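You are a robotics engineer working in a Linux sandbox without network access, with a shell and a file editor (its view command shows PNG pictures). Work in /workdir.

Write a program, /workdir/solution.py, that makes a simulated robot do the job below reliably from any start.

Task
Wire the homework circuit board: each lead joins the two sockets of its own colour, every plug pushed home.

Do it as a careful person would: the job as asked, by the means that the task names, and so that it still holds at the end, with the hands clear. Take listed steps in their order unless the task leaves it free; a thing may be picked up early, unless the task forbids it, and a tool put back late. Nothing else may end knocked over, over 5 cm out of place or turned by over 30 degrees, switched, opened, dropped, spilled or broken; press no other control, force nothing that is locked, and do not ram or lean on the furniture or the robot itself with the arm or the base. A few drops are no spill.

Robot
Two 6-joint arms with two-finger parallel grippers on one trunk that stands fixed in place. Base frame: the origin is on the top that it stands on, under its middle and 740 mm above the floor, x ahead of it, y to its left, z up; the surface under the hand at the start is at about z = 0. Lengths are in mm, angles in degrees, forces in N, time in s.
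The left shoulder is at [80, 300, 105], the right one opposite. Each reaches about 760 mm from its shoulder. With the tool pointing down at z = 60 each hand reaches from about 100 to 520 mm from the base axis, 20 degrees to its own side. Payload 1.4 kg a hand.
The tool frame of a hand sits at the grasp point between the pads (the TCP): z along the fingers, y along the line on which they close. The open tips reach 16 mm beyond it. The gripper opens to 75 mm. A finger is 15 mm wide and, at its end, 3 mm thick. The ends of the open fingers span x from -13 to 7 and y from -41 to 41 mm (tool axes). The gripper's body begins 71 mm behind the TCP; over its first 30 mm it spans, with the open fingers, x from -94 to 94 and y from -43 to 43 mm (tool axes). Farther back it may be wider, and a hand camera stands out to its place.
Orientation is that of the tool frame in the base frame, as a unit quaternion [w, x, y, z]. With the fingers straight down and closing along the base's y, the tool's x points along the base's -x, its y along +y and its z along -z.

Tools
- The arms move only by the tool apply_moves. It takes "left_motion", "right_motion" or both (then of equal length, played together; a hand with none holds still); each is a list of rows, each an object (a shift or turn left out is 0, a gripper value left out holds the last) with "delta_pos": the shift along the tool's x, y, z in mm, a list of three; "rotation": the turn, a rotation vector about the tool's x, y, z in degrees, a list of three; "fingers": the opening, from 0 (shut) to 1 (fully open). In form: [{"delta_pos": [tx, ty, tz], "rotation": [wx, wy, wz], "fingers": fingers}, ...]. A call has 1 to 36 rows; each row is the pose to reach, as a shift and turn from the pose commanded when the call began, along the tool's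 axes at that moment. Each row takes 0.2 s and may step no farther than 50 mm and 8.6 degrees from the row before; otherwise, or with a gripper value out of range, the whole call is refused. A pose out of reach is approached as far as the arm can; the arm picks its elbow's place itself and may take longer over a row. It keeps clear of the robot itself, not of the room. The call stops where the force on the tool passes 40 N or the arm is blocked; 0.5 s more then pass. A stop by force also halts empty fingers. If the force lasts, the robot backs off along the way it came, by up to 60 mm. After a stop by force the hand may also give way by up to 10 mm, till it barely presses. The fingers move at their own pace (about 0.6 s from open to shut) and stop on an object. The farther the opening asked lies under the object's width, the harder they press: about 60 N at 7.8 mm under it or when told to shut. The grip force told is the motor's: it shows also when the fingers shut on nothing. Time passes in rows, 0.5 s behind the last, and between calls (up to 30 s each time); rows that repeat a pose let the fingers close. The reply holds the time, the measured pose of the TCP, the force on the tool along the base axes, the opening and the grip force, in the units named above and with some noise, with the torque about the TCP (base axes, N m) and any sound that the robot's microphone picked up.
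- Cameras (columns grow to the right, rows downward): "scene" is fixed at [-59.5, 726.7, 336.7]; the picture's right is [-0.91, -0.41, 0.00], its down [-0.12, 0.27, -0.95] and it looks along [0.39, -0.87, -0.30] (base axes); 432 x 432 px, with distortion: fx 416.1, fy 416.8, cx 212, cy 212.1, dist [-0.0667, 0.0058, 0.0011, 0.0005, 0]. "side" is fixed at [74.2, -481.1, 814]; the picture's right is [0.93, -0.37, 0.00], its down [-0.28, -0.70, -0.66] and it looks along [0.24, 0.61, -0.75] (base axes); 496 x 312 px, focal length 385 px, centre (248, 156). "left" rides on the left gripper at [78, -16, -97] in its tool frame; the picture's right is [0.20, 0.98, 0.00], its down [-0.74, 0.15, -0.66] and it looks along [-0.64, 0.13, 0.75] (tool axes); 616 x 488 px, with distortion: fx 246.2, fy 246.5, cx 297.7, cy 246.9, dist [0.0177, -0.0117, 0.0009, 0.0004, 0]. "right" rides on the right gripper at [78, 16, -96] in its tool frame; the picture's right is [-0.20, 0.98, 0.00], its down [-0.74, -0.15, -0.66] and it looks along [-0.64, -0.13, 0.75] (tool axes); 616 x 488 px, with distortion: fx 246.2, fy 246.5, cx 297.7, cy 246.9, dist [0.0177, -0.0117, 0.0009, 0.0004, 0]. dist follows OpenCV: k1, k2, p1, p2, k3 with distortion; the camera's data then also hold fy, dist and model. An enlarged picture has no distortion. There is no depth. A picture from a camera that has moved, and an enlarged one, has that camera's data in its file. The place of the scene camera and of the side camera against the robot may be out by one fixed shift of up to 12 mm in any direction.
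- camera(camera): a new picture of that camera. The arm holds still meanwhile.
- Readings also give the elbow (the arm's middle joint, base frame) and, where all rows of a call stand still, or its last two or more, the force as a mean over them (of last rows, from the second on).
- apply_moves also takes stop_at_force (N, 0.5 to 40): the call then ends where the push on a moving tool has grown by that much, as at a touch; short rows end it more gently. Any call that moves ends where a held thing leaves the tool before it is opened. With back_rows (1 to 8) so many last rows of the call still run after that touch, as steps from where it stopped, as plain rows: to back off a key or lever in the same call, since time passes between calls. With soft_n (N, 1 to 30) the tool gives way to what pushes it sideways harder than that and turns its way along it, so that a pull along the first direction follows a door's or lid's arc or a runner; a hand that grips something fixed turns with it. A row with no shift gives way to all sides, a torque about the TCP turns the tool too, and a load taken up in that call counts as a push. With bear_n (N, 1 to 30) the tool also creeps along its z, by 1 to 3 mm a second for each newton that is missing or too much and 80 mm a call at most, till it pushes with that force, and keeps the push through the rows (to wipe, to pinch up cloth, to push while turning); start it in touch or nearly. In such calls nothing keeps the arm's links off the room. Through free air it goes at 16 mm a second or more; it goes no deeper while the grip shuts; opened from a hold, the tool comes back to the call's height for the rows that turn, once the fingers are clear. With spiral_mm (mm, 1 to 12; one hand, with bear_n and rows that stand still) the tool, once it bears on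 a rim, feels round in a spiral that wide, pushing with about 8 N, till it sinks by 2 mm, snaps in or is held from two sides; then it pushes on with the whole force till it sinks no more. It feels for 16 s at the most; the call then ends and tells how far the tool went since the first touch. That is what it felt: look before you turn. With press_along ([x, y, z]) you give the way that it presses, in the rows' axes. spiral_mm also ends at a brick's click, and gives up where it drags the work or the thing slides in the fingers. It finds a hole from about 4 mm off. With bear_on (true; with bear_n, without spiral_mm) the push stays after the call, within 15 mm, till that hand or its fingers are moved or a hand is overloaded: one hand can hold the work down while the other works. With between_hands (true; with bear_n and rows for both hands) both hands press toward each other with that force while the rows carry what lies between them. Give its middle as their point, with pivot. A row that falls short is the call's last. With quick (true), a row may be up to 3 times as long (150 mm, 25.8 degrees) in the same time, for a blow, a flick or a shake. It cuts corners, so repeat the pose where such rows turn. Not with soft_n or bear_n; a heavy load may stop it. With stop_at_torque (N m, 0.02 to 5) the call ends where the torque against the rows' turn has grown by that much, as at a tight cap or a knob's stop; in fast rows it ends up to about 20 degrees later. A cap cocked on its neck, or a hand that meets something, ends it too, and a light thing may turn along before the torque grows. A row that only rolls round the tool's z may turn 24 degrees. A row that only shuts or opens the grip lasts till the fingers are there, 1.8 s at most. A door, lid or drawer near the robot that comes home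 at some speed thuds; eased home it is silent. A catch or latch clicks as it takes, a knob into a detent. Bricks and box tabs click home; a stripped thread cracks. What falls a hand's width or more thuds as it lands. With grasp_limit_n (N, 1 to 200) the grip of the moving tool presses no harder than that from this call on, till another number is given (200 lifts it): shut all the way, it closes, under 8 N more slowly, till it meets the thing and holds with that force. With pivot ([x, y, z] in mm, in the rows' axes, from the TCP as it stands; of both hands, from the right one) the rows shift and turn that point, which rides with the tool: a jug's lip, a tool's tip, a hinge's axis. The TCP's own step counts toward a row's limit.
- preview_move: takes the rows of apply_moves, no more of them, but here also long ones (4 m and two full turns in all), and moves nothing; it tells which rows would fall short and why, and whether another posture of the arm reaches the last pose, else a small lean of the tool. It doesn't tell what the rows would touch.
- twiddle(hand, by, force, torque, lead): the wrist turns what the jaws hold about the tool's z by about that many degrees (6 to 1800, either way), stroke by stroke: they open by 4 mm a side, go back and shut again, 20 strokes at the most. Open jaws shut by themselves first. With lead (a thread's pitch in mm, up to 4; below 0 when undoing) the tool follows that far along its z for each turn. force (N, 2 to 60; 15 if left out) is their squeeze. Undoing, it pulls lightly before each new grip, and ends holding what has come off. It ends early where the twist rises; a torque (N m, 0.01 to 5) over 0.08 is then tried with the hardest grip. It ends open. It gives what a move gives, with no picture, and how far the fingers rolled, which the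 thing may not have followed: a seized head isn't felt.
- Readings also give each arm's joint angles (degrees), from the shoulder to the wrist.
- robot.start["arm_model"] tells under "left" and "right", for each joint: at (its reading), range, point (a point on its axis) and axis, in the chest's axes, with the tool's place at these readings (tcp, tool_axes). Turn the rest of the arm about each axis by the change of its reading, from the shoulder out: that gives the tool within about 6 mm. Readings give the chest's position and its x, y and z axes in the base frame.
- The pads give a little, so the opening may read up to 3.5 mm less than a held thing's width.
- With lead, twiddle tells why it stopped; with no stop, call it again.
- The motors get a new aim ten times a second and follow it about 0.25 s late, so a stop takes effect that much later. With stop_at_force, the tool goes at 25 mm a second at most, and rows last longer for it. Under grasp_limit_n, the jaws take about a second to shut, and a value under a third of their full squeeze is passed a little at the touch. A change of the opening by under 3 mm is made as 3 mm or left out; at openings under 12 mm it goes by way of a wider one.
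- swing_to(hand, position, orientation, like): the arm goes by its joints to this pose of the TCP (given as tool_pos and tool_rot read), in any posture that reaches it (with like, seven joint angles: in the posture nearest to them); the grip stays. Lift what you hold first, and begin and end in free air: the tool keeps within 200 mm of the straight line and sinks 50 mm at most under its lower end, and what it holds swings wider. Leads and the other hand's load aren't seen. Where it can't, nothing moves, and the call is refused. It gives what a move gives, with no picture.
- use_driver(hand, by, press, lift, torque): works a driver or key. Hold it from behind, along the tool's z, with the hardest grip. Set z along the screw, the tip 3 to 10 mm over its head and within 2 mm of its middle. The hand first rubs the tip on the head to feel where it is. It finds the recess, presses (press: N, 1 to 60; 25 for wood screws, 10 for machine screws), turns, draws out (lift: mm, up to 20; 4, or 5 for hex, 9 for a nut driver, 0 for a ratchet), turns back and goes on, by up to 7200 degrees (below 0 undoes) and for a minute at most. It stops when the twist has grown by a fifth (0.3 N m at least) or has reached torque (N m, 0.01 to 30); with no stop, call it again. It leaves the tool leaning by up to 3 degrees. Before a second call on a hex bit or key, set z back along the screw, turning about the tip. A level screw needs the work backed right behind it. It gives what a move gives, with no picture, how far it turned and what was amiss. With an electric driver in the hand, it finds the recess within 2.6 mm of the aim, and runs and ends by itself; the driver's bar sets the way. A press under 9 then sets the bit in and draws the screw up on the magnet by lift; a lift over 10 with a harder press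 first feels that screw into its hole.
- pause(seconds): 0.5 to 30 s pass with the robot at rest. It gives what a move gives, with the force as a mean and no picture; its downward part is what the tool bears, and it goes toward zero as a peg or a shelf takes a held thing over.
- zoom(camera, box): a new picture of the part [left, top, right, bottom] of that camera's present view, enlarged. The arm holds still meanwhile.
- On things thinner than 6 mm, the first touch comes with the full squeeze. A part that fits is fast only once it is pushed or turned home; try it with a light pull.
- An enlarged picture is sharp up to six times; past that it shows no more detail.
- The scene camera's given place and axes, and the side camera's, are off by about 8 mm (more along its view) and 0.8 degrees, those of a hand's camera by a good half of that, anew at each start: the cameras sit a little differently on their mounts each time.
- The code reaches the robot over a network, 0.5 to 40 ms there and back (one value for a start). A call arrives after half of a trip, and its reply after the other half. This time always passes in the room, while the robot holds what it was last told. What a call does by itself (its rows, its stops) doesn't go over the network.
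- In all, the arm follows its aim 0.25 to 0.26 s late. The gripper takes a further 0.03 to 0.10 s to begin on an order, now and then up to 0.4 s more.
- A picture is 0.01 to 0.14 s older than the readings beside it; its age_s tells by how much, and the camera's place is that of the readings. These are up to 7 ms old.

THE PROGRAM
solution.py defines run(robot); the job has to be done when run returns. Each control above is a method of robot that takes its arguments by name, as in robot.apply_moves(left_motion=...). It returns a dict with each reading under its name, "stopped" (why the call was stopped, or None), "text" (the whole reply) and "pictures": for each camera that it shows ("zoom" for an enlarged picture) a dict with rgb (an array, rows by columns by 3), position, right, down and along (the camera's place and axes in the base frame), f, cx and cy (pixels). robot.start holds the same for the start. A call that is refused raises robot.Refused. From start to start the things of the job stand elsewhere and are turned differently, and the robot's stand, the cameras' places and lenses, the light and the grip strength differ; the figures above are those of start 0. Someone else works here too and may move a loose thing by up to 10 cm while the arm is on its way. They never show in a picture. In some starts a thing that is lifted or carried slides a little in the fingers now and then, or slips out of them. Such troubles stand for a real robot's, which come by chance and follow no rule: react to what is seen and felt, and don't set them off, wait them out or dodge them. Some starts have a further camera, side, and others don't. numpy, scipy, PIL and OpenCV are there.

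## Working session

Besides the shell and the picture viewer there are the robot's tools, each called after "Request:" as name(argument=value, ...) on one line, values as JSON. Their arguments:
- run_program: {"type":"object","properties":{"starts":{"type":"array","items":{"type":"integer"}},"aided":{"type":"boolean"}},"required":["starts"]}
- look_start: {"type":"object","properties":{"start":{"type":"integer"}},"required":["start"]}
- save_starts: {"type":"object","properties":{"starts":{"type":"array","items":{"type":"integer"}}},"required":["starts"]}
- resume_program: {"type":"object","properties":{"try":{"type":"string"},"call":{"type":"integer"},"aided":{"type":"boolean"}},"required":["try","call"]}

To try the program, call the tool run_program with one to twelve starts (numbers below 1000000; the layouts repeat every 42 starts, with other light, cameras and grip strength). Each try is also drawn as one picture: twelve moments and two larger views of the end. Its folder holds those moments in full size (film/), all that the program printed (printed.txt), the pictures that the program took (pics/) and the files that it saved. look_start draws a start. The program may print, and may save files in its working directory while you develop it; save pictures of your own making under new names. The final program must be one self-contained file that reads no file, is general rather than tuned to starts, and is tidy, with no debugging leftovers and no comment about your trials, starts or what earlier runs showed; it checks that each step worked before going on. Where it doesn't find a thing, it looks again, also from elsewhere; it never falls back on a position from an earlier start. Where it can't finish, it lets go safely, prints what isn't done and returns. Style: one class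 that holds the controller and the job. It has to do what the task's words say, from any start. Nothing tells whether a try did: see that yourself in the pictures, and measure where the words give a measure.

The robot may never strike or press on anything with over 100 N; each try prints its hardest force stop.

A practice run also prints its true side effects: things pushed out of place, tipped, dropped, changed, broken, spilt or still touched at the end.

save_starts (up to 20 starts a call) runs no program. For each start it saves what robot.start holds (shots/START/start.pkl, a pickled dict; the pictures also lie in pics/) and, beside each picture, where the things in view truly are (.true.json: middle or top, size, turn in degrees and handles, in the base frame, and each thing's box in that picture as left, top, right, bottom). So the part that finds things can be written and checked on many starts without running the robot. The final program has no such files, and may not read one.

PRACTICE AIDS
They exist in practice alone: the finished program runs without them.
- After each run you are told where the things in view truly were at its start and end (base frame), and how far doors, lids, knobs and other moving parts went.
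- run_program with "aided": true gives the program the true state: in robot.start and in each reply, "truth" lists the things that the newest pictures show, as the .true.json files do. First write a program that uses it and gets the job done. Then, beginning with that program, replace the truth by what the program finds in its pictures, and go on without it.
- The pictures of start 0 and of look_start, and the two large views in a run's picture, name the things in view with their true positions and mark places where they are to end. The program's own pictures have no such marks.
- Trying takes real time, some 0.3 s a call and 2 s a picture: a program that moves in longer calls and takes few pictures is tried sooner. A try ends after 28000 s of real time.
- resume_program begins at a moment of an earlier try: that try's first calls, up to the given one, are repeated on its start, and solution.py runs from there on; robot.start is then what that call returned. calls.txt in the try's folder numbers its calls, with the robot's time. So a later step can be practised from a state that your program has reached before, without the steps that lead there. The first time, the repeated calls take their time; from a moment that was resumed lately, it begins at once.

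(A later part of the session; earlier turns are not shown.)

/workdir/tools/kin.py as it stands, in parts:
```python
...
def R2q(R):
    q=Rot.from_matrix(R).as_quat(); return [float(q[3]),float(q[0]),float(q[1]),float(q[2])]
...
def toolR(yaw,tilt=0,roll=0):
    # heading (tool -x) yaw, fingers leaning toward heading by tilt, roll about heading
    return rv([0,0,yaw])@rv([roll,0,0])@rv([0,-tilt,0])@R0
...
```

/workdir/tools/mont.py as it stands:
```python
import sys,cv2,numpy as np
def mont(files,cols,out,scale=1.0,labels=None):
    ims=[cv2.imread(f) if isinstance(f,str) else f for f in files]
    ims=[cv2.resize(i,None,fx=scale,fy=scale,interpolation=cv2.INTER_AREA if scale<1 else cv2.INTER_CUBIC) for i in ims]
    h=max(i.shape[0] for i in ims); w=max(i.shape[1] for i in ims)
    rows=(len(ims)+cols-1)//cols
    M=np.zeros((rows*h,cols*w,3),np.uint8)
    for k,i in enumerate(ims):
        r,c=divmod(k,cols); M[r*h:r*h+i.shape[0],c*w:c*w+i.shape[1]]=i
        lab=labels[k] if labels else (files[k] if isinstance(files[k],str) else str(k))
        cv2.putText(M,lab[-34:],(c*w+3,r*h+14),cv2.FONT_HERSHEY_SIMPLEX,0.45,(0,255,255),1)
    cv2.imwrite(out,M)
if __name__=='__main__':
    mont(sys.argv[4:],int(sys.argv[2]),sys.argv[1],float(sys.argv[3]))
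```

View /workdir/viz/a.png

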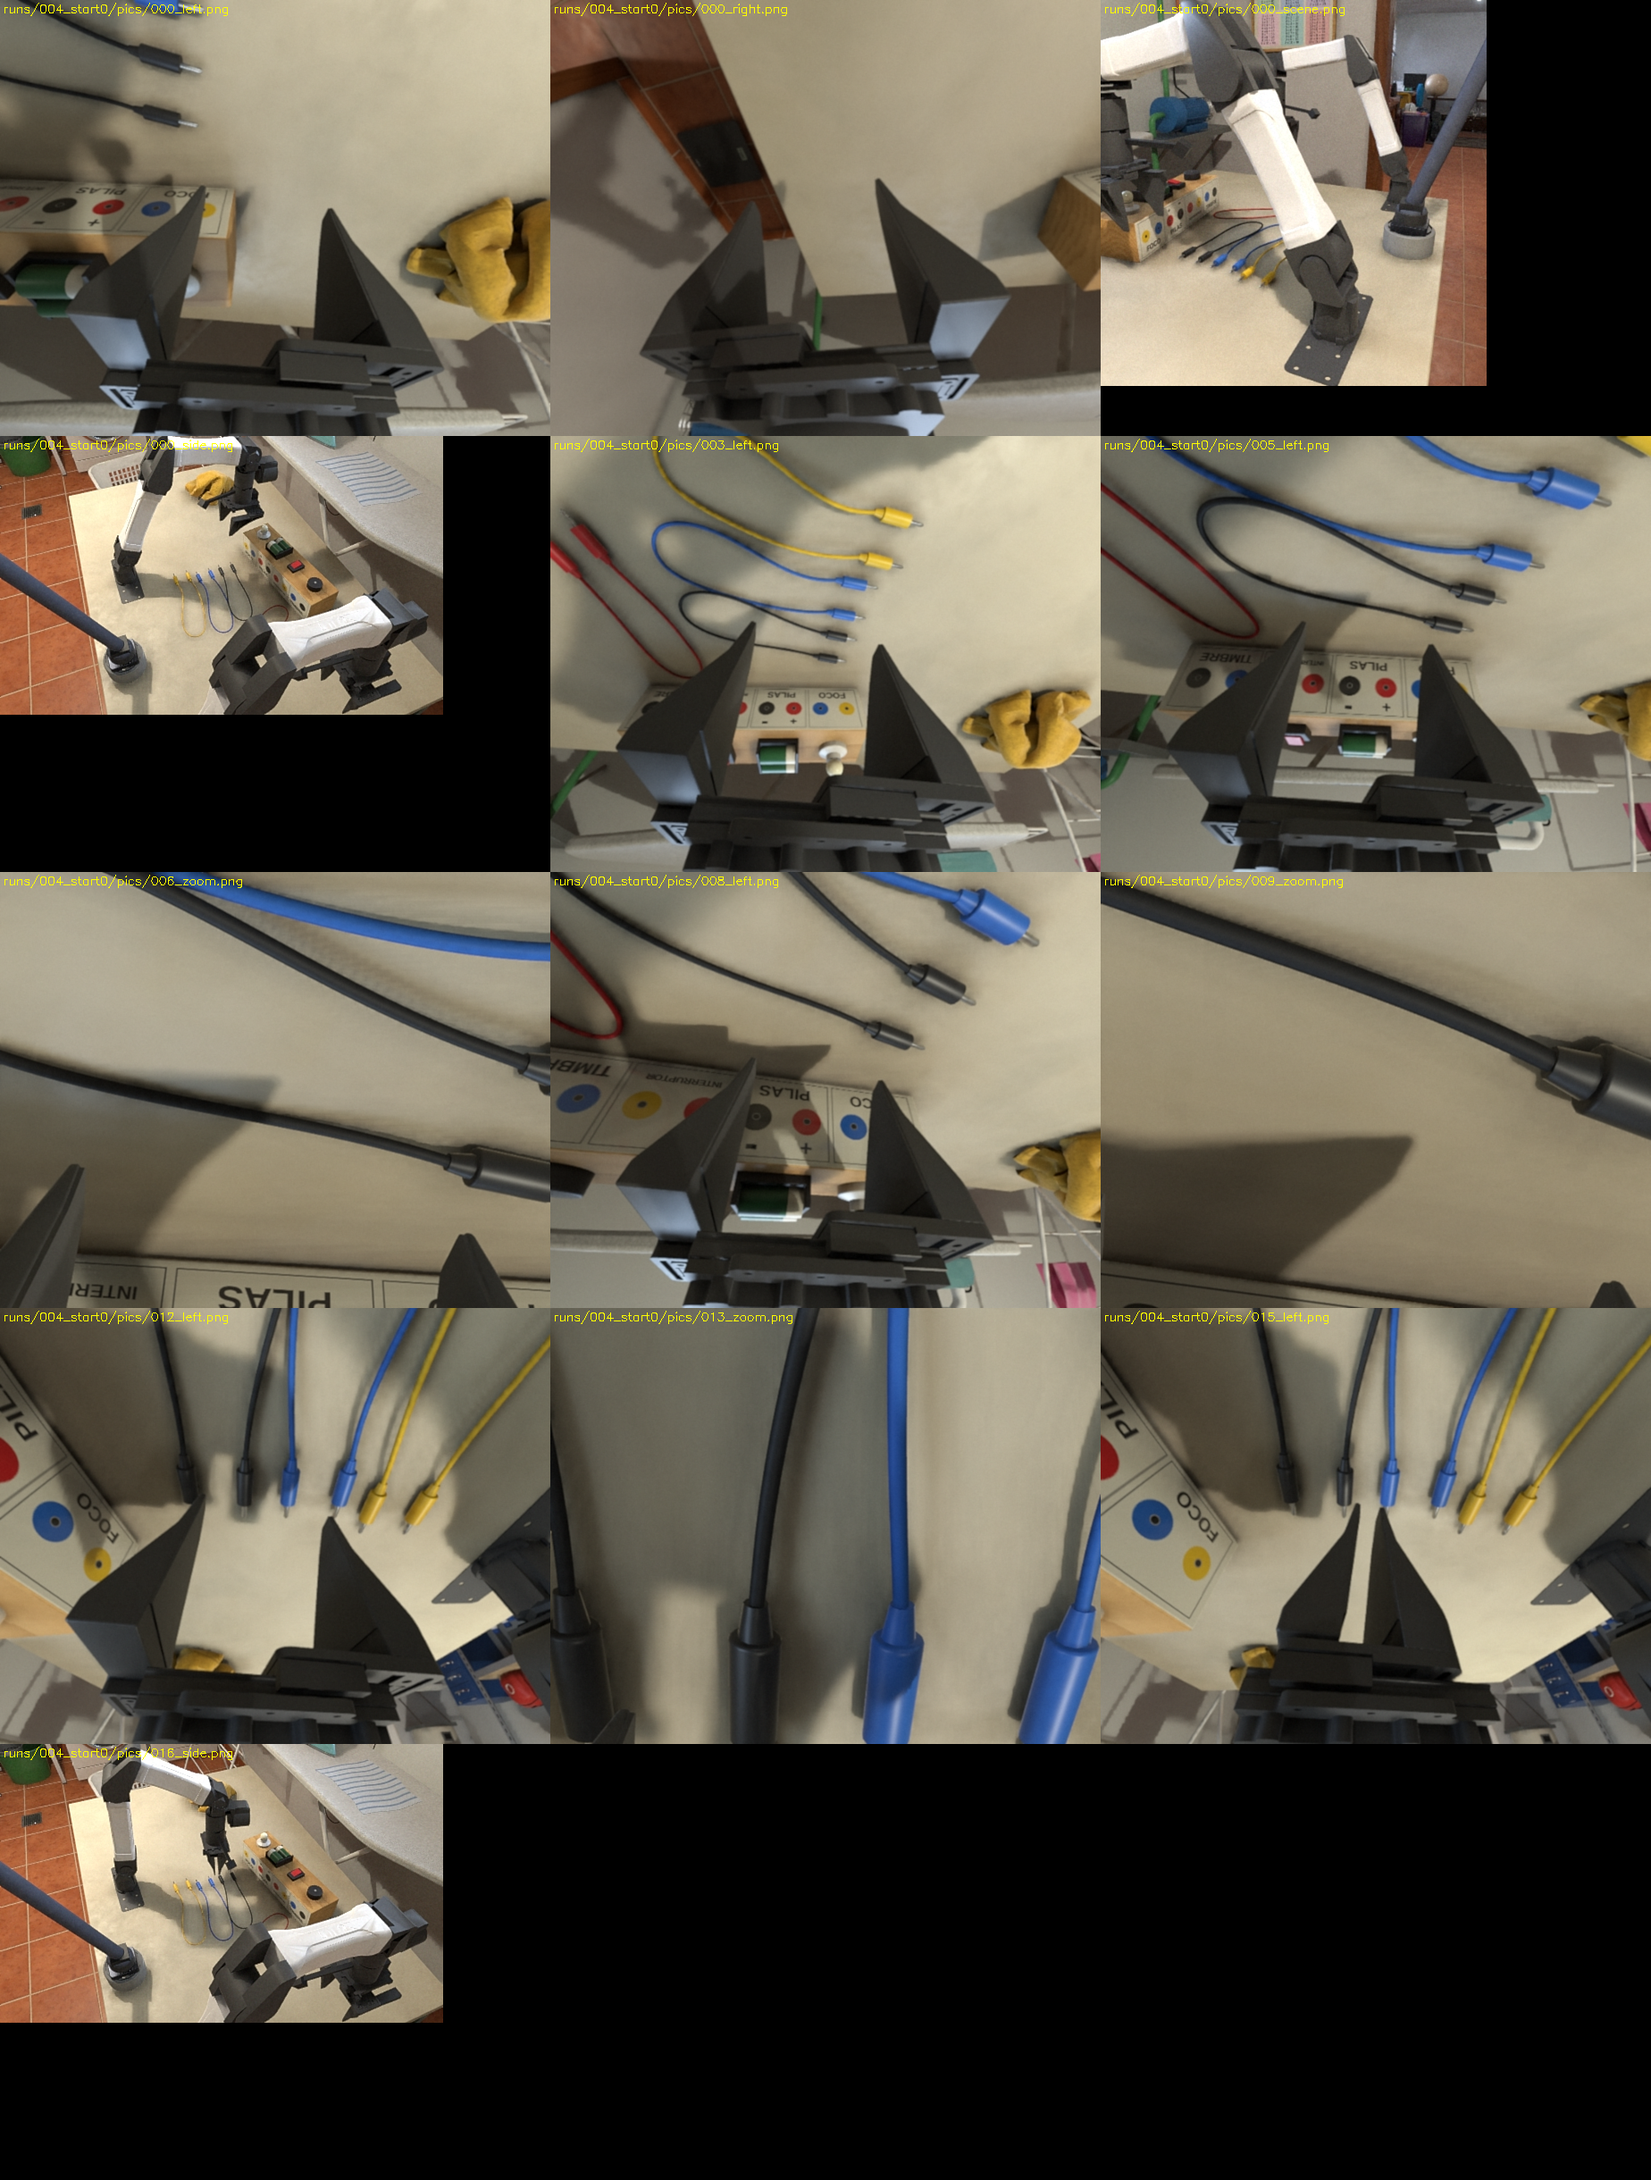

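```bash
cd /workdir; cat > solution.py <<'E'
import numpy as np, pickle, os, sys
sys.path.insert(0,'/workdir/tools')
from kin import *
def run(robot):
    log=[]
    def show(r):
        print(r['text'][:300]); print(list(r.get('pictures',{}))); print(); log.append(r); return r
    def sw(h,p,*a): return show(robot.swing_to(hand=h,position=p,orientation=R2q(toolR(*a))))
    r=show(robot.apply_moves(left_motion=[{'delta_pos':[10*k,0,-8*k]} for k in (1,2,3,4)]))
    sw('left',[280,60,100],0,0)
    sw('right',[300,-110,150],90,60)
    show(robot.camera(camera='right'))
    show(robot.apply_moves(left_motion=[{'fingers':0.16}]*3))
    show(robot.camera(camera='right'))
    show(robot.apply_moves(left_motion=[{'fingers':1}]*3))
    sw('left',[300,100,100],-90,0)
    show(robot.camera(camera='right'))
    show(robot.apply_moves(left_motion=[{'fingers':0.16}]*3))
    show(robot.camera(camera='right'))
    show(robot.apply_moves(left_motion=[{'fingers':1}]*3))
    sw('right',[300,-280,150],0,20)
    sw('left',[380,100,150],8,45)
    show(robot.camera(camera='left'))
    for x in (60,180,300,420):
        show(robot.zoom(camera='left',box=[x,90,x+140,200]))
    pickle.dump(log,open('log.pkl','wb'))
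E
```

```text
(no output)
```

Request:
run_program(starts=[0], aided=true)

```text
start 0: the program ran to its end; ended at 14 s after 19 calls; force stops 0; side effects: none; picture: runs/005_start0/film.png
truly, at the start (base frame, mm): yellow test lead middle [212.0, 104.0, 6.0]; yellow banana plug middle [201.0, 231.0, 6.0], turned -1.0 degrees; yellow banana plug middle [242.0, 230.0, 6.0], turned -1.0 degrees; blue test lead middle [286.0, 86.0, 4.0]; blue banana plug middle [271.0, 212.0, 6.0], turned 0.0 degrees; blue banana plug middle [312.0, 212.0, 6.0], turned 0.0 degrees; red test lead middle [391.0, -26.0, 4.0]; black test lead middle [352.0, 93.0, 4.0]; black banana plug middle [346.0, 212.0, 6.0], turned -3.0 degrees; black banana plug middle [386.0, 210.0, 6.0], turned -3.0 degrees; homework circuit board middle [520.0, 115.0, 62.0], turned -82.0 degrees; yellow fish t-shirt middle [476.0, 628.0, 32.0], its own corners (two of the hem, then the upper outer ends) [[458.0, 619.0, 21.0], [479.0, 613.0, 1.0], [495.0, 688.0, 1.0], [500.0, 523.0, 8.0]], the middle of its top edge [538.0, 624.0, 1.0], 19% lying open
truly, at the end (base frame, mm): yellow test lead middle [212.0, 104.0, 6.0]; yellow banana plug middle [201.0, 231.0, 6.0], turned -1.0 degrees; yellow banana plug middle [242.0, 230.0, 6.0], turned -1.0 degrees; blue test lead middle [286.0, 86.0, 4.0]; blue banana plug middle [271.0, 212.0, 6.0], turned 0.0 degrees; blue banana plug middle [312.0, 212.0, 6.0], turned 0.0 degrees; red test lead middle [391.0, -26.0, 4.0]; red banana plug middle [300.0, -99.0, 6.0], turned 122.0 degrees; red banana plug middle [279.0, -64.0, 6.0], turned 122.0 degrees; black test lead middle [352.0, 93.0, 4.0]; black banana plug middle [346.0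, 212.0, 6.0], turned -3.0 degrees; black banana plug middle [386.0, 210.0, 6.0], turned -3.0 degrees; homework circuit board middle [520.0, 115.0, 62.0], turned -82.0 degrees
9.6, 42.2]
left_elbow: [137.0, 229.2, 355.0]
right_t
[]

taken
['right']

time_s: 5.3
left_tool_pos: [280.2, 59.1, 99.6]
left_tool_rot: [0.001, 0.002, 1.0, -0.002]
left_ft_force: [0.1, -0.5, 1.0]
left_mean force: [-0.03, -0.26, -0.15]
left_ft_torque: [0.01, 0.02, 0.02]
left_width: 11.9
left_finger_force: 0.1
left_joint angles: [42.3, 18.7, 0.0, 88.4, 72.6, 89.9, 42.2]
lef
[]

taken
['right']

time_s: 6.9
left_tool_pos: [279.4, 59.9, 100.0]
left_tool_rot: [0.0, 0.001, 1.0, -0.001]
left_ft_force: [0.4, -0.8, 0.1]
left_mean force: [0.03, -0.24, -0.01]
left_ft_torque: [-0.01, 0.0, 0.01]
left_width: 75.1
left_finger_force: 0.1
left_joint angles: [42.3, 18.7, 0.0, 88.5, 72.8, 89.9, 42.2]
left_
[]

time_s: 8.1
left_tool_pos: [300.0, 100.7, 99.6]
left_tool_rot: [-0.002, 0.706, 0.708, -0.002]
left_ft_force: [2.1, -1.4, 0.7]
left_ft_torque: [0.01, 0.03, 0.04]
left_width: 75.1
left_finger_force: 0.0
left_joint angles: [45.2, 15.7, 0.0, 92.5, 72.1, 89.8, -44.6]
left_elbow: [124.0, 235.0, 359.1]
rig
[]

taken
['right']

time_s: 9.6
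left_tool_pos: [300.0, 100.2, 99.2]
left_tool_rot: [-0.001, 0.705, 0.709, 0.0]
left_ft_force: [1.8, -1.6, 0.5]
left_mean force: [1.08, -0.86, 0.74]
left_ft_torque: [0.0, 0.01, -0.02]
left_width: 12.6
left_finger_force: 0.0
left_joint angles: [45.4, 15.7, 0.0, 92.6, 71.9, 90.0, -44.4]
lef
[]

taken
['right']

time_s: 11.2
left_tool_pos: [300.1, 100.4, 99.1]
left_tool_rot: [-0.002, 0.707, 0.707, -0.002]
left_ft_force: [0.9, -0.4, -0.6]
left_mean force: [0.16, -0.69, -0.06]
left_ft_torque: [0.01, 0.0, 0.0]
left_width: 74.8
left_finger_force: 0.1
left_joint angles: [45.3, 15.7, 0.0, 92.6, 71.9, 89.8, -44.7]
[]

time_s: 12.3
left_tool_pos: [300.1, 100.4, 99.1]
left_tool_rot: [-0.002, 0.708, 0.707, -0.002]
left_ft_force: [0.6, -0.3, 0.3]
left_ft_torque: [0.0, 0.0, -0.01]
left_width: 74.8
left_finger_force: 0.1
left_joint angles: [45.3, 15.7, 0.0, 92.6, 71.9, 89.8, -44.7]
left_elbow: [124.0, 235.0, 359.1]
rig
[]

time_s: 13.5
left_tool_pos: [378.7, 98.1, 148.6]
left_tool_rot: [0.379, -0.06, 0.923, 0.028]
left_ft_force: [-1.3, 0.9, 1.8]
left_ft_torque: [0.03, 0.14, -0.08]
left_width: 74.8
left_finger_force: 0.0
left_joint angles: [42.5, 1.2, 0.0, 104.5, 42.1, 122.8, 40.1]
left_elbow: [79.2, 283.1, 369.1]
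righ
[]

taken
['left']

4.39 times; it has an f, cx and cy of its own
['zoom']

4.41 times; it has an f, cx and cy of its own
['zoom']

4.42 times; it has an f, cx and cy of its own
['zoom']

4.37 times; it has an f, cx and cy of its own
['zoom']
```

```bash
cd /workdir; ls runs/005_start0/pics; python3 tools/mont.py viz/a.png 3 1 $(ls runs/005_start0/pics/*.png | grep -v 000_)
```

```text
000_left.json
000_left.png
000_right.json
000_right.png
000_scene.json
000_scene.png
000_side.json
000_side.png
004_right.json
004_right.png
007_right.json
007_right.png
010_right.json
010_right.png
012_right.json
012_right.png
017_left.json
017_left.png
018_zoom.json
018_zoom.png
019_zoom.json
019_zoom.png
020_zoom.json
020_zoom.png
021_zoom.json
021_zoom.png
```

View /workdir/viz/a.png

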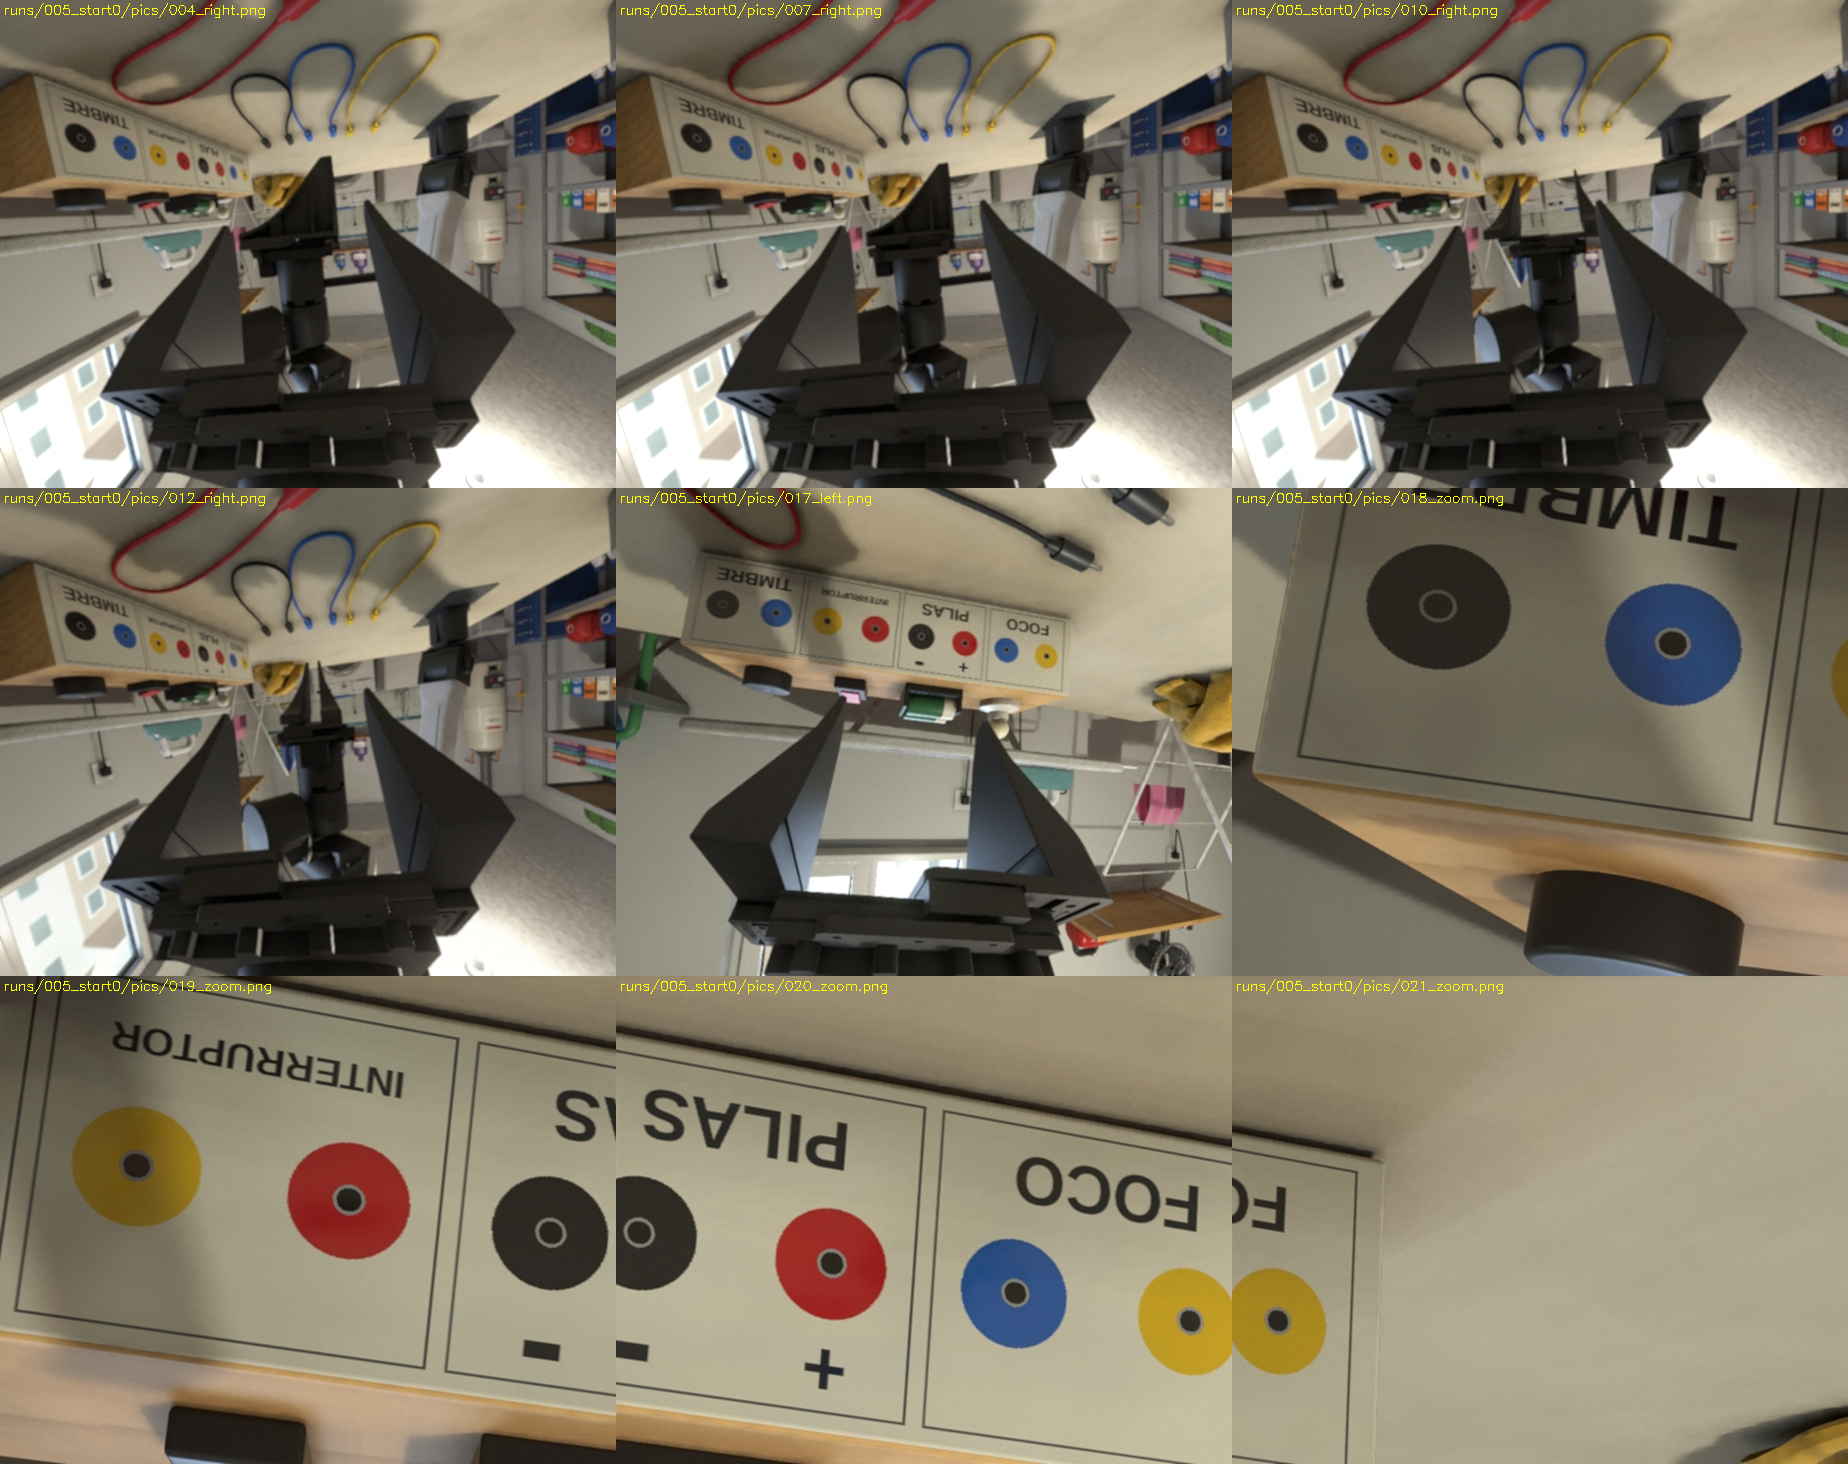

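```bash
cd /workdir; cat runs/005_start0/pics/{017_left,018_zoom,019_zoom}.json; echo; cat > tools/cam.py <<'E'
import numpy as np, json, cv2
class Cam:
    def __init__(s,d,rgb=None):
        s.p=np.array(d['position'],float); R=np.array([d['right'],d['down'],d['along']],float).T
        u,_,vt=np.linalg.svd(R); s.R=u@vt
        s.K=np.array([[d['f'],0,d['cx']],[0,d.get('fy',d['f']),d['cy']],[0,0,1.]])
        s.dist=np.array(d.get('dist',np.zeros(5)),float)
        s.rgb=d.get('rgb') if rgb is None else rgb
    def projc(s,X):
        X=np.asarray(X,float); z=np.maximum(X[...,2],1e-3); x=X[...,0]/z; y=X[...,1]/z
        r2=np.minimum(x*x+y*y,4); k1,k2,p1,p2,k3=s.dist; g=1+r2*(k1+r2*(k2+r2*k3))
        xd=x*g+2*p1*x*y+p2*(r2+2*x*x); yd=y*g+p1*(r2+2*y*y)+2*p2*x*y
        return np.stack([s.K[0,0]*xd+s.K[0,2],s.K[1,1]*yd+s.K[1,2]],-1)
    def proj(s,X): return s.projc((np.asarray(X,float)-s.p)@s.R)
    def rayc(s,uv):
        uv=np.asarray(uv,float); n=cv2.undistortPoints(uv.reshape(-1,1,2),s.K,s.dist).reshape(uv.shape)
        return np.concatenate([n,np.ones(uv.shape[:-1]+(1,))],-1)
    def ray(s,uv): return s.rayc(uv)@s.R.T
def load(path):
    d=json.load(open(path[:-4]+'.json')); return Cam(d,cv2.imread(path)[...,::-1].copy())
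def sample(c,X):
    uv=c.proj(X).astype(np.float32); return cv2.remap(c.rgb,uv[...,0],uv[...,1],cv2.INTER_LINEAR)
E
cat > /tmp/t.py <<'E'
import sys; sys.path.insert(0,'/workdir/tools')
from cam import *; from kin import *
from scipy.optimize import least_squares
np.set_printoptions(precision=2,suppress=True)
P='/workdir/runs/005_start0/pics/'
z=[load(P+f'0{k}_zoom.png') for k in (18,19,20,21)]
# hand-picked (zoom index, px) 
holes={7:(0,(206,118)),6:(0,(441,155)),5:(1,(137,189)),4:(1,(349,223)),3:(1,(550,257)),2:(2,(216,287)),1:(2,(399,317)),0:(2,(574,345))}
# frame corners: (frame k, side -1 left(+y)/+1, top/bottom)
corn=[(3,1,1,0,(66,269)),(3,-1,1,0,(520,332)),(2,1,1,1,(15,334)),(2,-1,1,1,(425,392)),(2,-1,0,1,(458,63)),(1,1,0,1,(479,67)),(1,1,1,1,(445,395)),(1,-1,0,2,(309,132)),(1,-1,1,2,(288,447)),(0,1,0,2,(328,135)),(0,1,1,2,(307,451)),(0,-1,0,3,(125,196))]
ends=[(1,0,(20,284)),(-1,3,(151,186))]
def res(x):
    R=rv(x[:3])@rv([0,0,8]); t=x[3:6]; s,w,top,bot,etop,ebot=x[6:12]; r=[]
    def pj(i,u,v): return z[i].proj(t+R@np.array([0,-u,v]))
    for k,(i,px) in holes.items(): r+=list(pj(i,(k-3.5)*s,0)-px)
    for k,sd,tb,i,px in corn: r+=list(pj(i,(k-1.5)*2*s+sd*w,top if tb else bot)-px)
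    r+=list(pj(0,170,etop)-ends[0][2]); r+=list(pj(3,-170,ebot)-ends[1][2])
    return np.array(r)
o=least_squares(res,[0,0,0,470,108,45,40,38,30,-40,35,-45]); print(o.x,np.abs(o.fun).max(),o.fun)
x=o.x;R=rv(x[:3])@rv([0,0,8]); t=x[3:6]
u,v=np.meshgrid(np.arange(-180,180,.2),np.arange(50,-55,-.2))
X=t+np.stack([0*u,-u,v],-1)@R.T
out=sample(load(P+'017_left.png'),X)
for c in z:
    uv=c.proj(X); m=(uv[...,0]>1)&(uv[...,0]<614)&(uv[...,1]>1)&(uv[...,1]<485)
    out[m]=sample(c,X)[m]
cv2.imwrite('/workdir/viz/panel.png',out[...,::-1])
E
python3 /tmp/t.py
```

```text
{"position": [258.2, 65.0, 163.6], "right": [-0.271, 0.9528, -0.1364], "down": [0.0444, 0.1541, 0.987], "along": [0.9616, 0.2614, -0.0841], "f": 246.2, "cx": 297.7, "cy": 246.9, "fy": 246.5, "dist": [0.0177, -0.0117, 0.0009, 0.0004, 0], "model": "radial", "age_s": 0.049}{"position": [258.2, 65.0, 163.6], "right": [-0.2711, 0.9528, -0.1365], "down": [0.044, 0.154, 0.987], "along": [0.9616, 0.2616, -0.0837], "f": 1080.2, "cx": 1042.6, "cy": 690.3, "age_s": 0.026}{"position": [258.2, 64.9, 163.6], "right": [-0.2713, 0.9528, -0.1365], "down": [0.0436, 0.1539, 0.9871], "along": [0.9615, 0.2618, -0.0834], "f": 1085.5, "cx": 517.5, "cy": 691.0, "age_s": 0.036}
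[ -2.29  -1.49  -0.36 470.9   95.78  56.16  41.37  39.24  32.49 -38.27
  36.64 -42.13] 1.2666205601145748 [ 0.47 -0.02  0.15  0.81 -0.21  0.52 -0.17  0.71  0.27 -0.8  -0.84 -0.25
 -0.79 -0.69 -1.27 -0.5  -0.69 -1.02 -0.83  0.27  0.22  0.18 -0.44  0.19
  0.53  0.   -0.09 -0.25  0.68  0.18  0.58 -0.52  0.51  0.71  0.13 -0.11
  0.67 -0.57  0.12  1.04  0.39  0.08  0.63  0.02]
```

View /workdir/viz/panel.png

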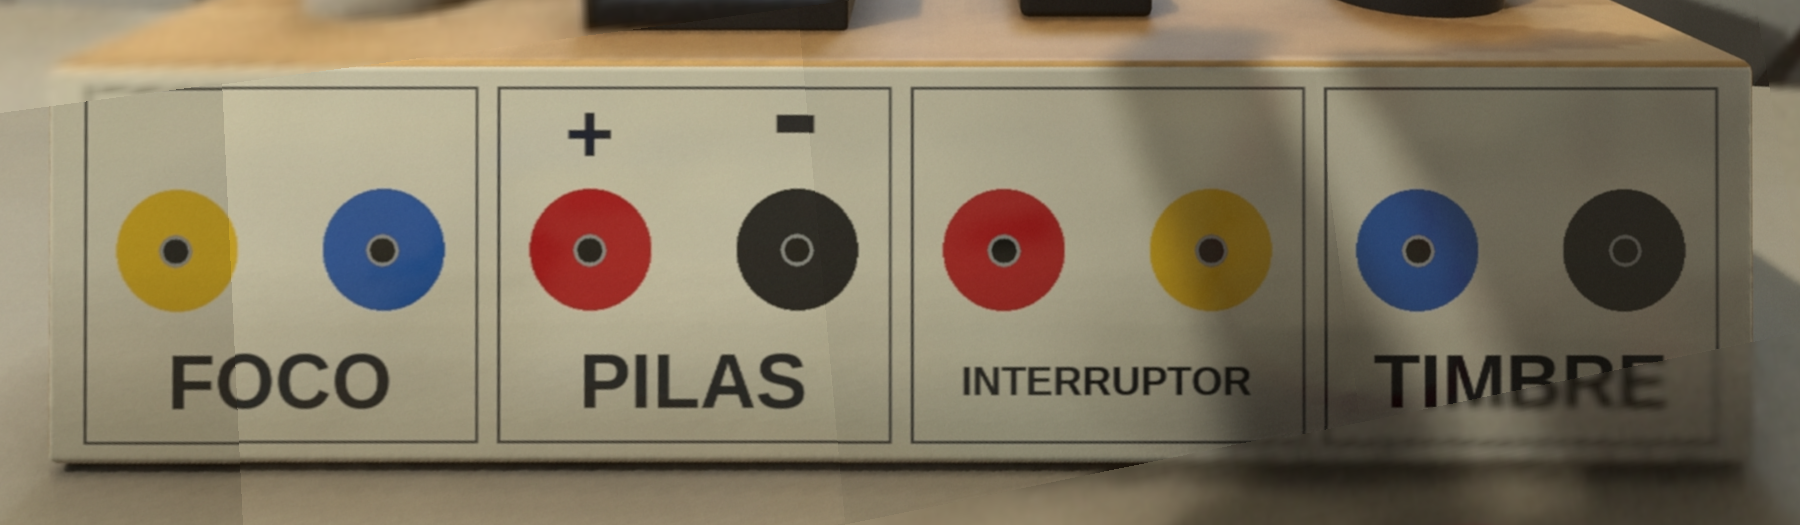

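```bash
cd /workdir; cat > solution.py <<'E'
import numpy as np, pickle, os, sys
sys.path.insert(0,'/workdir/tools')
from kin import *
def run(robot):
    log=[]
    def show(r):
        log.append(r); return r
    def sw(h,p,*a): return show(robot.swing_to(hand=h,position=p,orientation=R2q(toolR(*a))))
    r=show(robot.apply_moves(left_motion=[{'delta_pos':[10*k,0,-8*k]} for k in (1,2,3,4)]))
    sw('left',[280,60,100],0,0)
    sw('right',[300,-110,150],90,45)
    show(robot.apply_moves(left_motion=[{'fingers':0.16}]*3))
    show(robot.zoom(camera='right',box=[210,90,410,250]))
    show(robot.zoom(camera='side',box=[160,60,360,220]))
    sw('left',[300,100,100],-90,0)
    show(robot.zoom(camera='right',box=[210,90,410,250]))
    show(robot.apply_moves(left_motion=[{'fingers':1}]*3))
    show(robot.zoom(camera='right',box=[210,90,410,250]))
    sw('right',[300,-280,150],0,20)
    sw('left',[400,200,70],0,0)
    r=show(robot.camera(camera='left'))
    show(robot.zoom(camera='left',box=[270,20,420,140]))
    pickle.dump(log,open('log.pkl','wb'))
E
```

```text
(no output)
```

Request:
run_program(starts=[0], aided=true)

```text
start 0: the program ran to its end; ended at 10 s after 14 calls; force stops 0; side effects: none; picture: runs/006_start0/film.png
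truly, at the start (base frame, mm): yellow test lead middle [212.0, 104.0, 6.0]; yellow banana plug middle [201.0, 231.0, 6.0], turned -1.0 degrees; yellow banana plug middle [242.0, 230.0, 6.0], turned -1.0 degrees; blue test lead middle [286.0, 86.0, 4.0]; blue banana plug middle [271.0, 212.0, 6.0], turned 0.0 degrees; blue banana plug middle [312.0, 212.0, 6.0], turned 0.0 degrees; red test lead middle [391.0, -26.0, 4.0]; black test lead middle [352.0, 93.0, 4.0]; black banana plug middle [346.0, 212.0, 6.0], turned -3.0 degrees; black banana plug middle [386.0, 210.0, 6.0], turned -3.0 degrees; homework circuit board middle [520.0, 115.0, 62.0], turned -82.0 degrees; yellow fish t-shirt middle [476.0, 628.0, 32.0], its own corners (two of the hem, then the upper outer ends) [[458.0, 619.0, 21.0], [479.0, 613.0, 1.0], [495.0, 688.0, 1.0], [500.0, 523.0, 8.0]], the middle of its top edge [538.0, 624.0, 1.0], 19% lying open
truly, at the end (base frame, mm): yellow test lead middle [212.0, 104.0, 6.0]; yellow banana plug middle [201.0, 231.0, 6.0], turned -1.0 degrees; yellow banana plug middle [242.0, 230.0, 6.0], turned -1.0 degrees; blue test lead middle [286.0, 86.0, 4.0]; blue banana plug middle [271.0, 212.0, 6.0], turned 0.0 degrees; blue banana plug middle [312.0, 212.0, 6.0], turned 0.0 degrees; red test lead middle [391.0, -26.0, 4.0]; red banana plug middle [300.0, -99.0, 6.0], turned 122.0 degrees; black test lead middle [352.0, 93.0, 4.0]; black banana plug middle [346.0, 212.0, 6.0], turned -3.0 degrees; black banana plug middle [386.0, 210.0, 6.0], turned -3.0 degrees; homework circuit board middle [520.0, 115.0, 62.0], turned -82.0 degrees; yellow fish t-shirt middle [476.0, 628.0, 32.0], its own corners (two of the hem, then the upper outer ends) [[458.0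, 619.0, 21.0], [479.0, 613.0, 1.0], [495.0, 688.0, 1.0], [500.0, 523.0, 8.0]], the middle of its top edge [538.0, 624.0, 1.0], 19% lying open
```

```bash
cd /workdir; python3 tools/mont.py viz/a.png 3 1 $(ls runs/006_start0/pics/*.png | grep -v 000_); cat > /tmp/t.py <<'E'
import sys,glob; sys.path.insert(0,'/workdir/tools')
from cam import *; from kin import *; from mont import mont
ims=[]
for s in range(30):
    th=[t for f in glob.glob(f'/workdir/shots/{s}/pics/*.true.json') for t in json.load(open(f))['things'] if 'board' in t['name']][0]
    R=rv([0,0,th['yaw']+90]); t=np.array([*th['centre'][:2],45.])+R@[-50,0,0]
    u,v=np.meshgrid(np.arange(-200,200,1.),np.arange(60,-60,-1.))
    X=t+np.stack([0*u,-u,v],-1)@R.T
    ims.append(sample(load(f'/workdir/shots/{s}/pics/000_scene.png'),X)[...,::-1].copy())
mont(ims,4,'/workdir/viz/b.png')
E
python3 /tmp/t.py
```

```text
(no output)
```

View /workdir/viz/a.png

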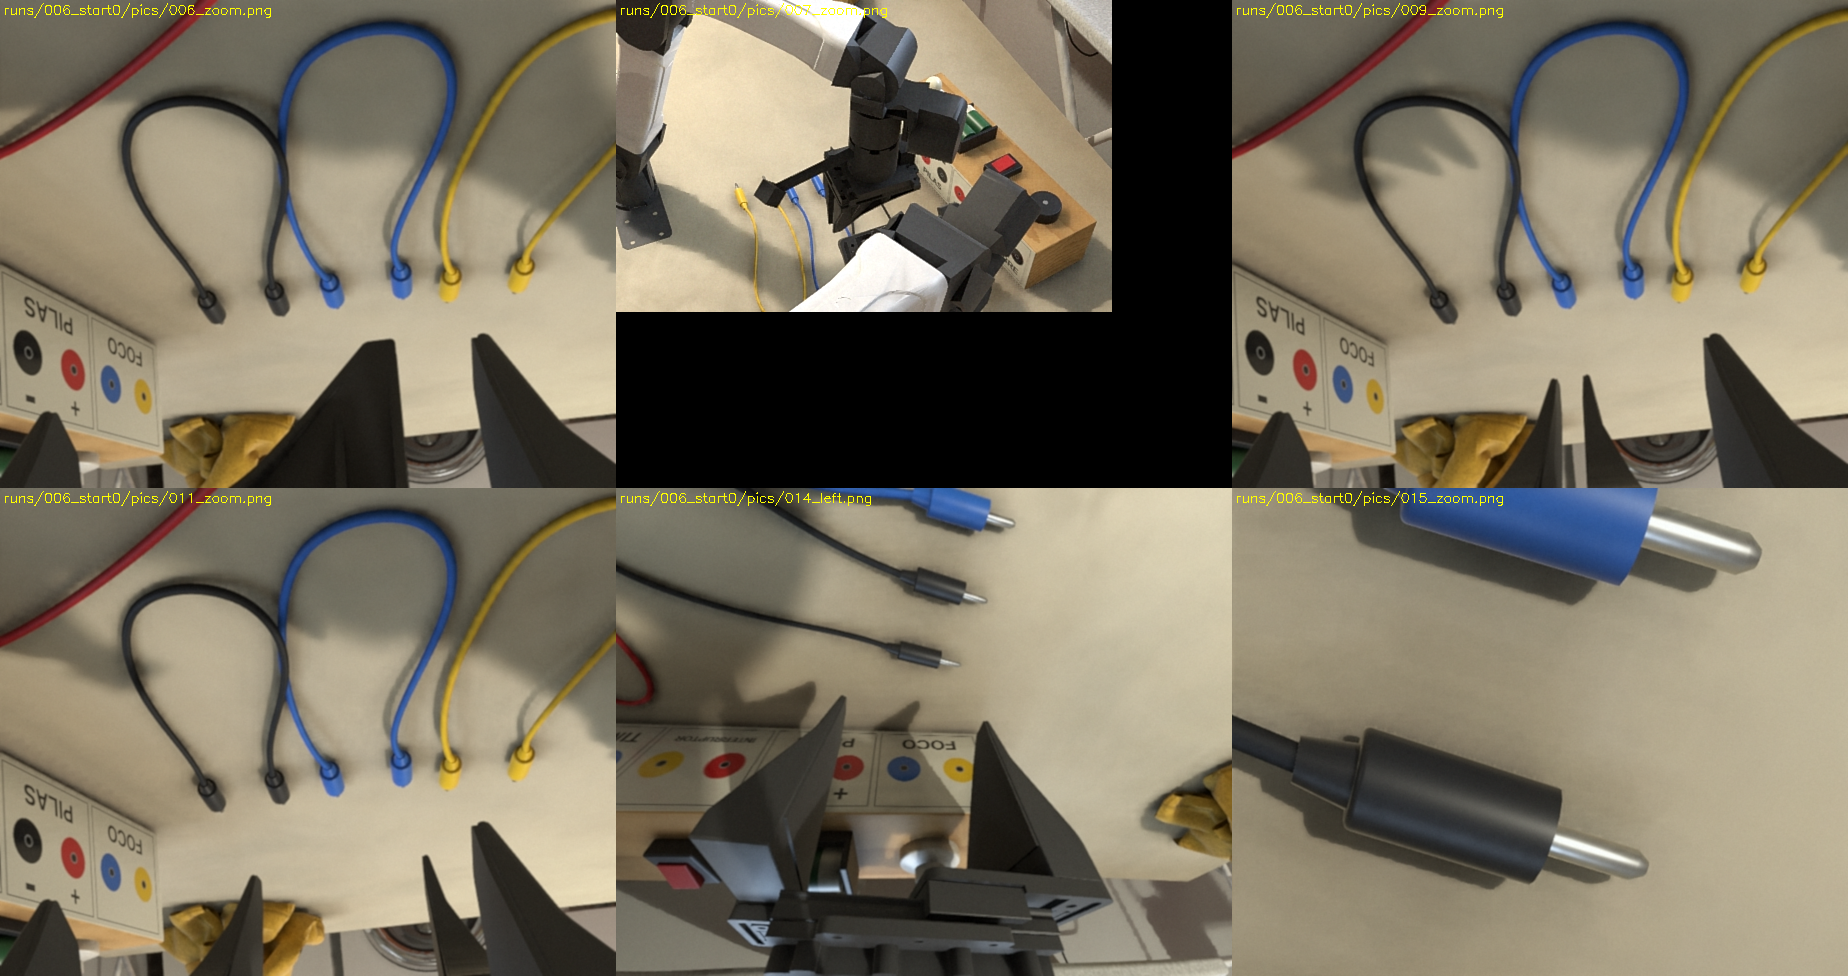

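View /workdir/viz/b.png

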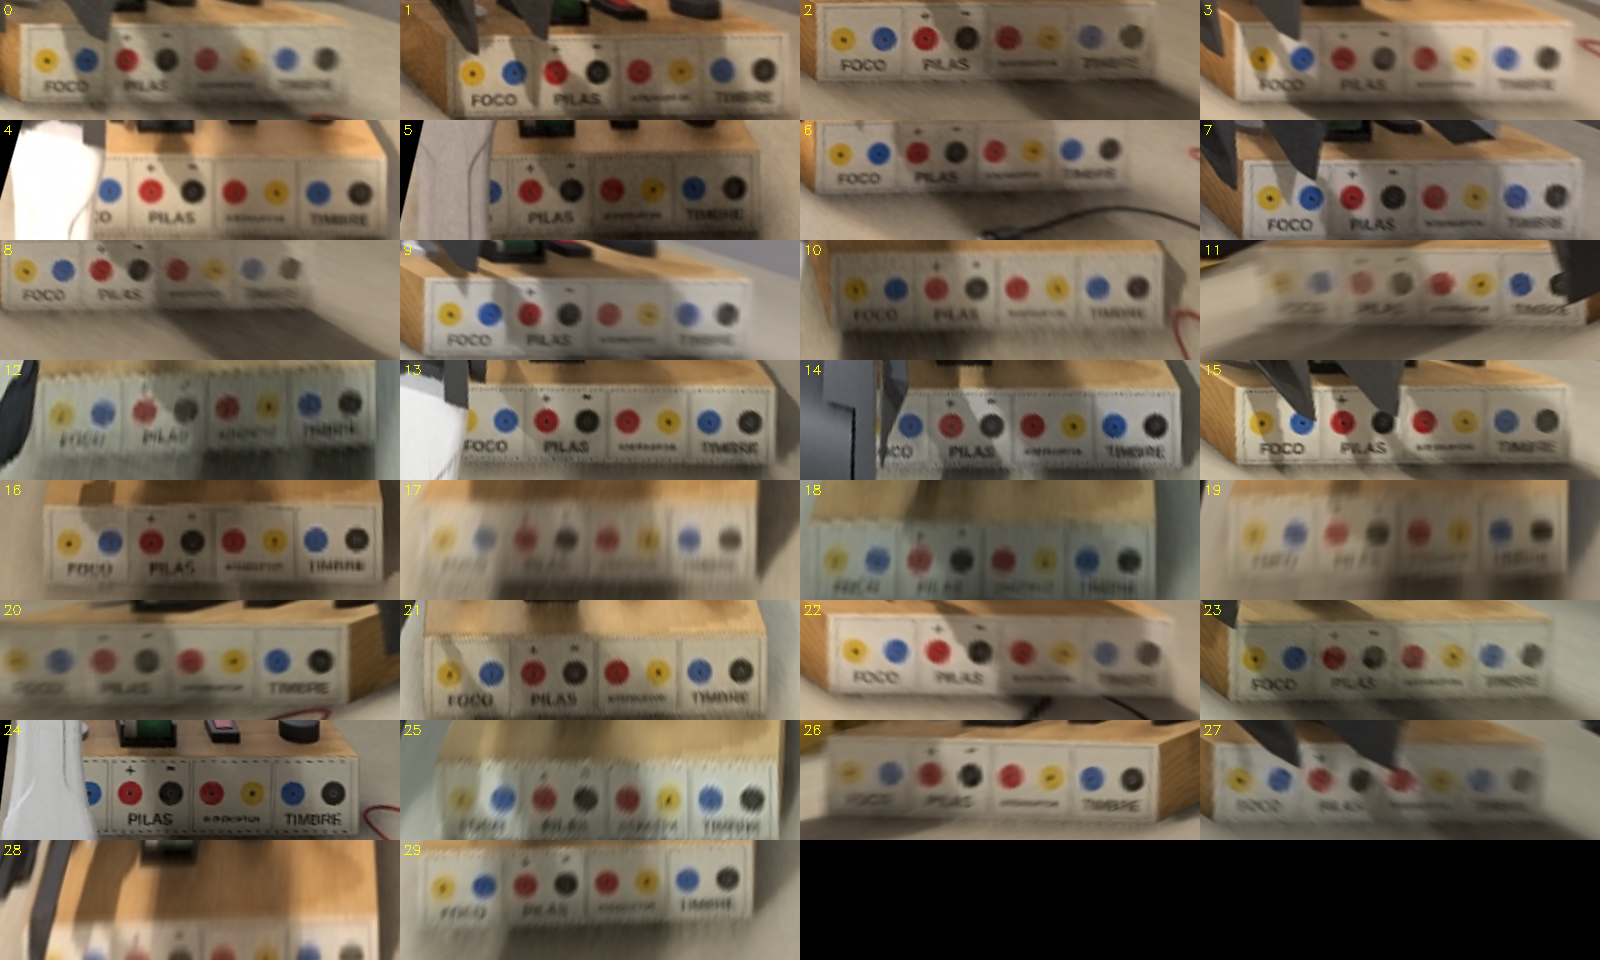

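```bash
cd /workdir; cat > /tmp/t.py <<'E'
import sys,glob,pickle; sys.path.insert(0,'/workdir/tools')
from cam import *; from kin import *; from mont import mont
def grid(im,x0,y0,s,sx=1,sy=1,step=10):
    im=np.ascontiguousarray(im[...,::-1]); im=np.clip((im/255.)**0.7*255,0,255).astype(np.uint8)
    h,w=im.shape[:2]
    for k in range(-600,600,step):
        px=int(round((k-x0)*sx/s)); py=int(round((k-y0)*sy/s))
        if 0<=px<w: im[::3,px]=(0,255,255); cv2.putText(im,str(k),(px+1,10),0,.3,(0,0,255))
        if 0<=py<h: im[py,::3]=(0,255,255); cv2.putText(im,str(k),(0,py-1),0,.3,(0,0,255))
    return im
ims=[]
c=load('/workdir/runs/006_start0/pics/015_zoom.png')
x,y=np.meshgrid(np.arange(180,260,.12),np.arange(320,370,.12))
ims.append(grid(sample(c,np.stack([y,x,0*x+6],-1)),180,320,.12))
c=load('/workdir/runs/005_start0/pics/007_right.png')
x,z=np.meshgrid(np.arange(-130,110,.4),np.arange(-190,30,.4))
ims.append(grid(sample(c,np.stack([280-x,0*x+52,100-z],-1)),-130,-190,.4,step=20))
c=load('/workdir/runs/005_start0/pics/010_right.png')
ims.append(grid(sample(c,np.stack([300-x,0*x+90,100-z],-1)),-130,-190,.4,step=20))
c=load('/workdir/runs/005_start0/pics/012_right.png')
ims.append(grid(sample(c,np.stack([300-x,0*x+90,100-z],-1)),-130,-190,.4,step=20))
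c=load('/workdir/runs/006_start0/pics/006_zoom.png')
x,z=np.meshgrid(np.arange(-70,30,.17),np.arange(-50,30,.17))
ims.append(grid(sample(c,np.stack([280-x,0*x+52,100-z],-1)),-70,-50,.17))
c=load('/workdir/runs/006_start0/pics/009_zoom.png')
x,z=np.meshgrid(np.arange(-50,50,.17),np.arange(-50,30,.17))
ims.append(grid(sample(c,np.stack([300-x,0*x+100,100-z],-1)),-50,-50,.17))
mont(ims,3,'/workdir/viz/b.png')
E
python3 /tmp/t.py
```

```text
(no output)
```

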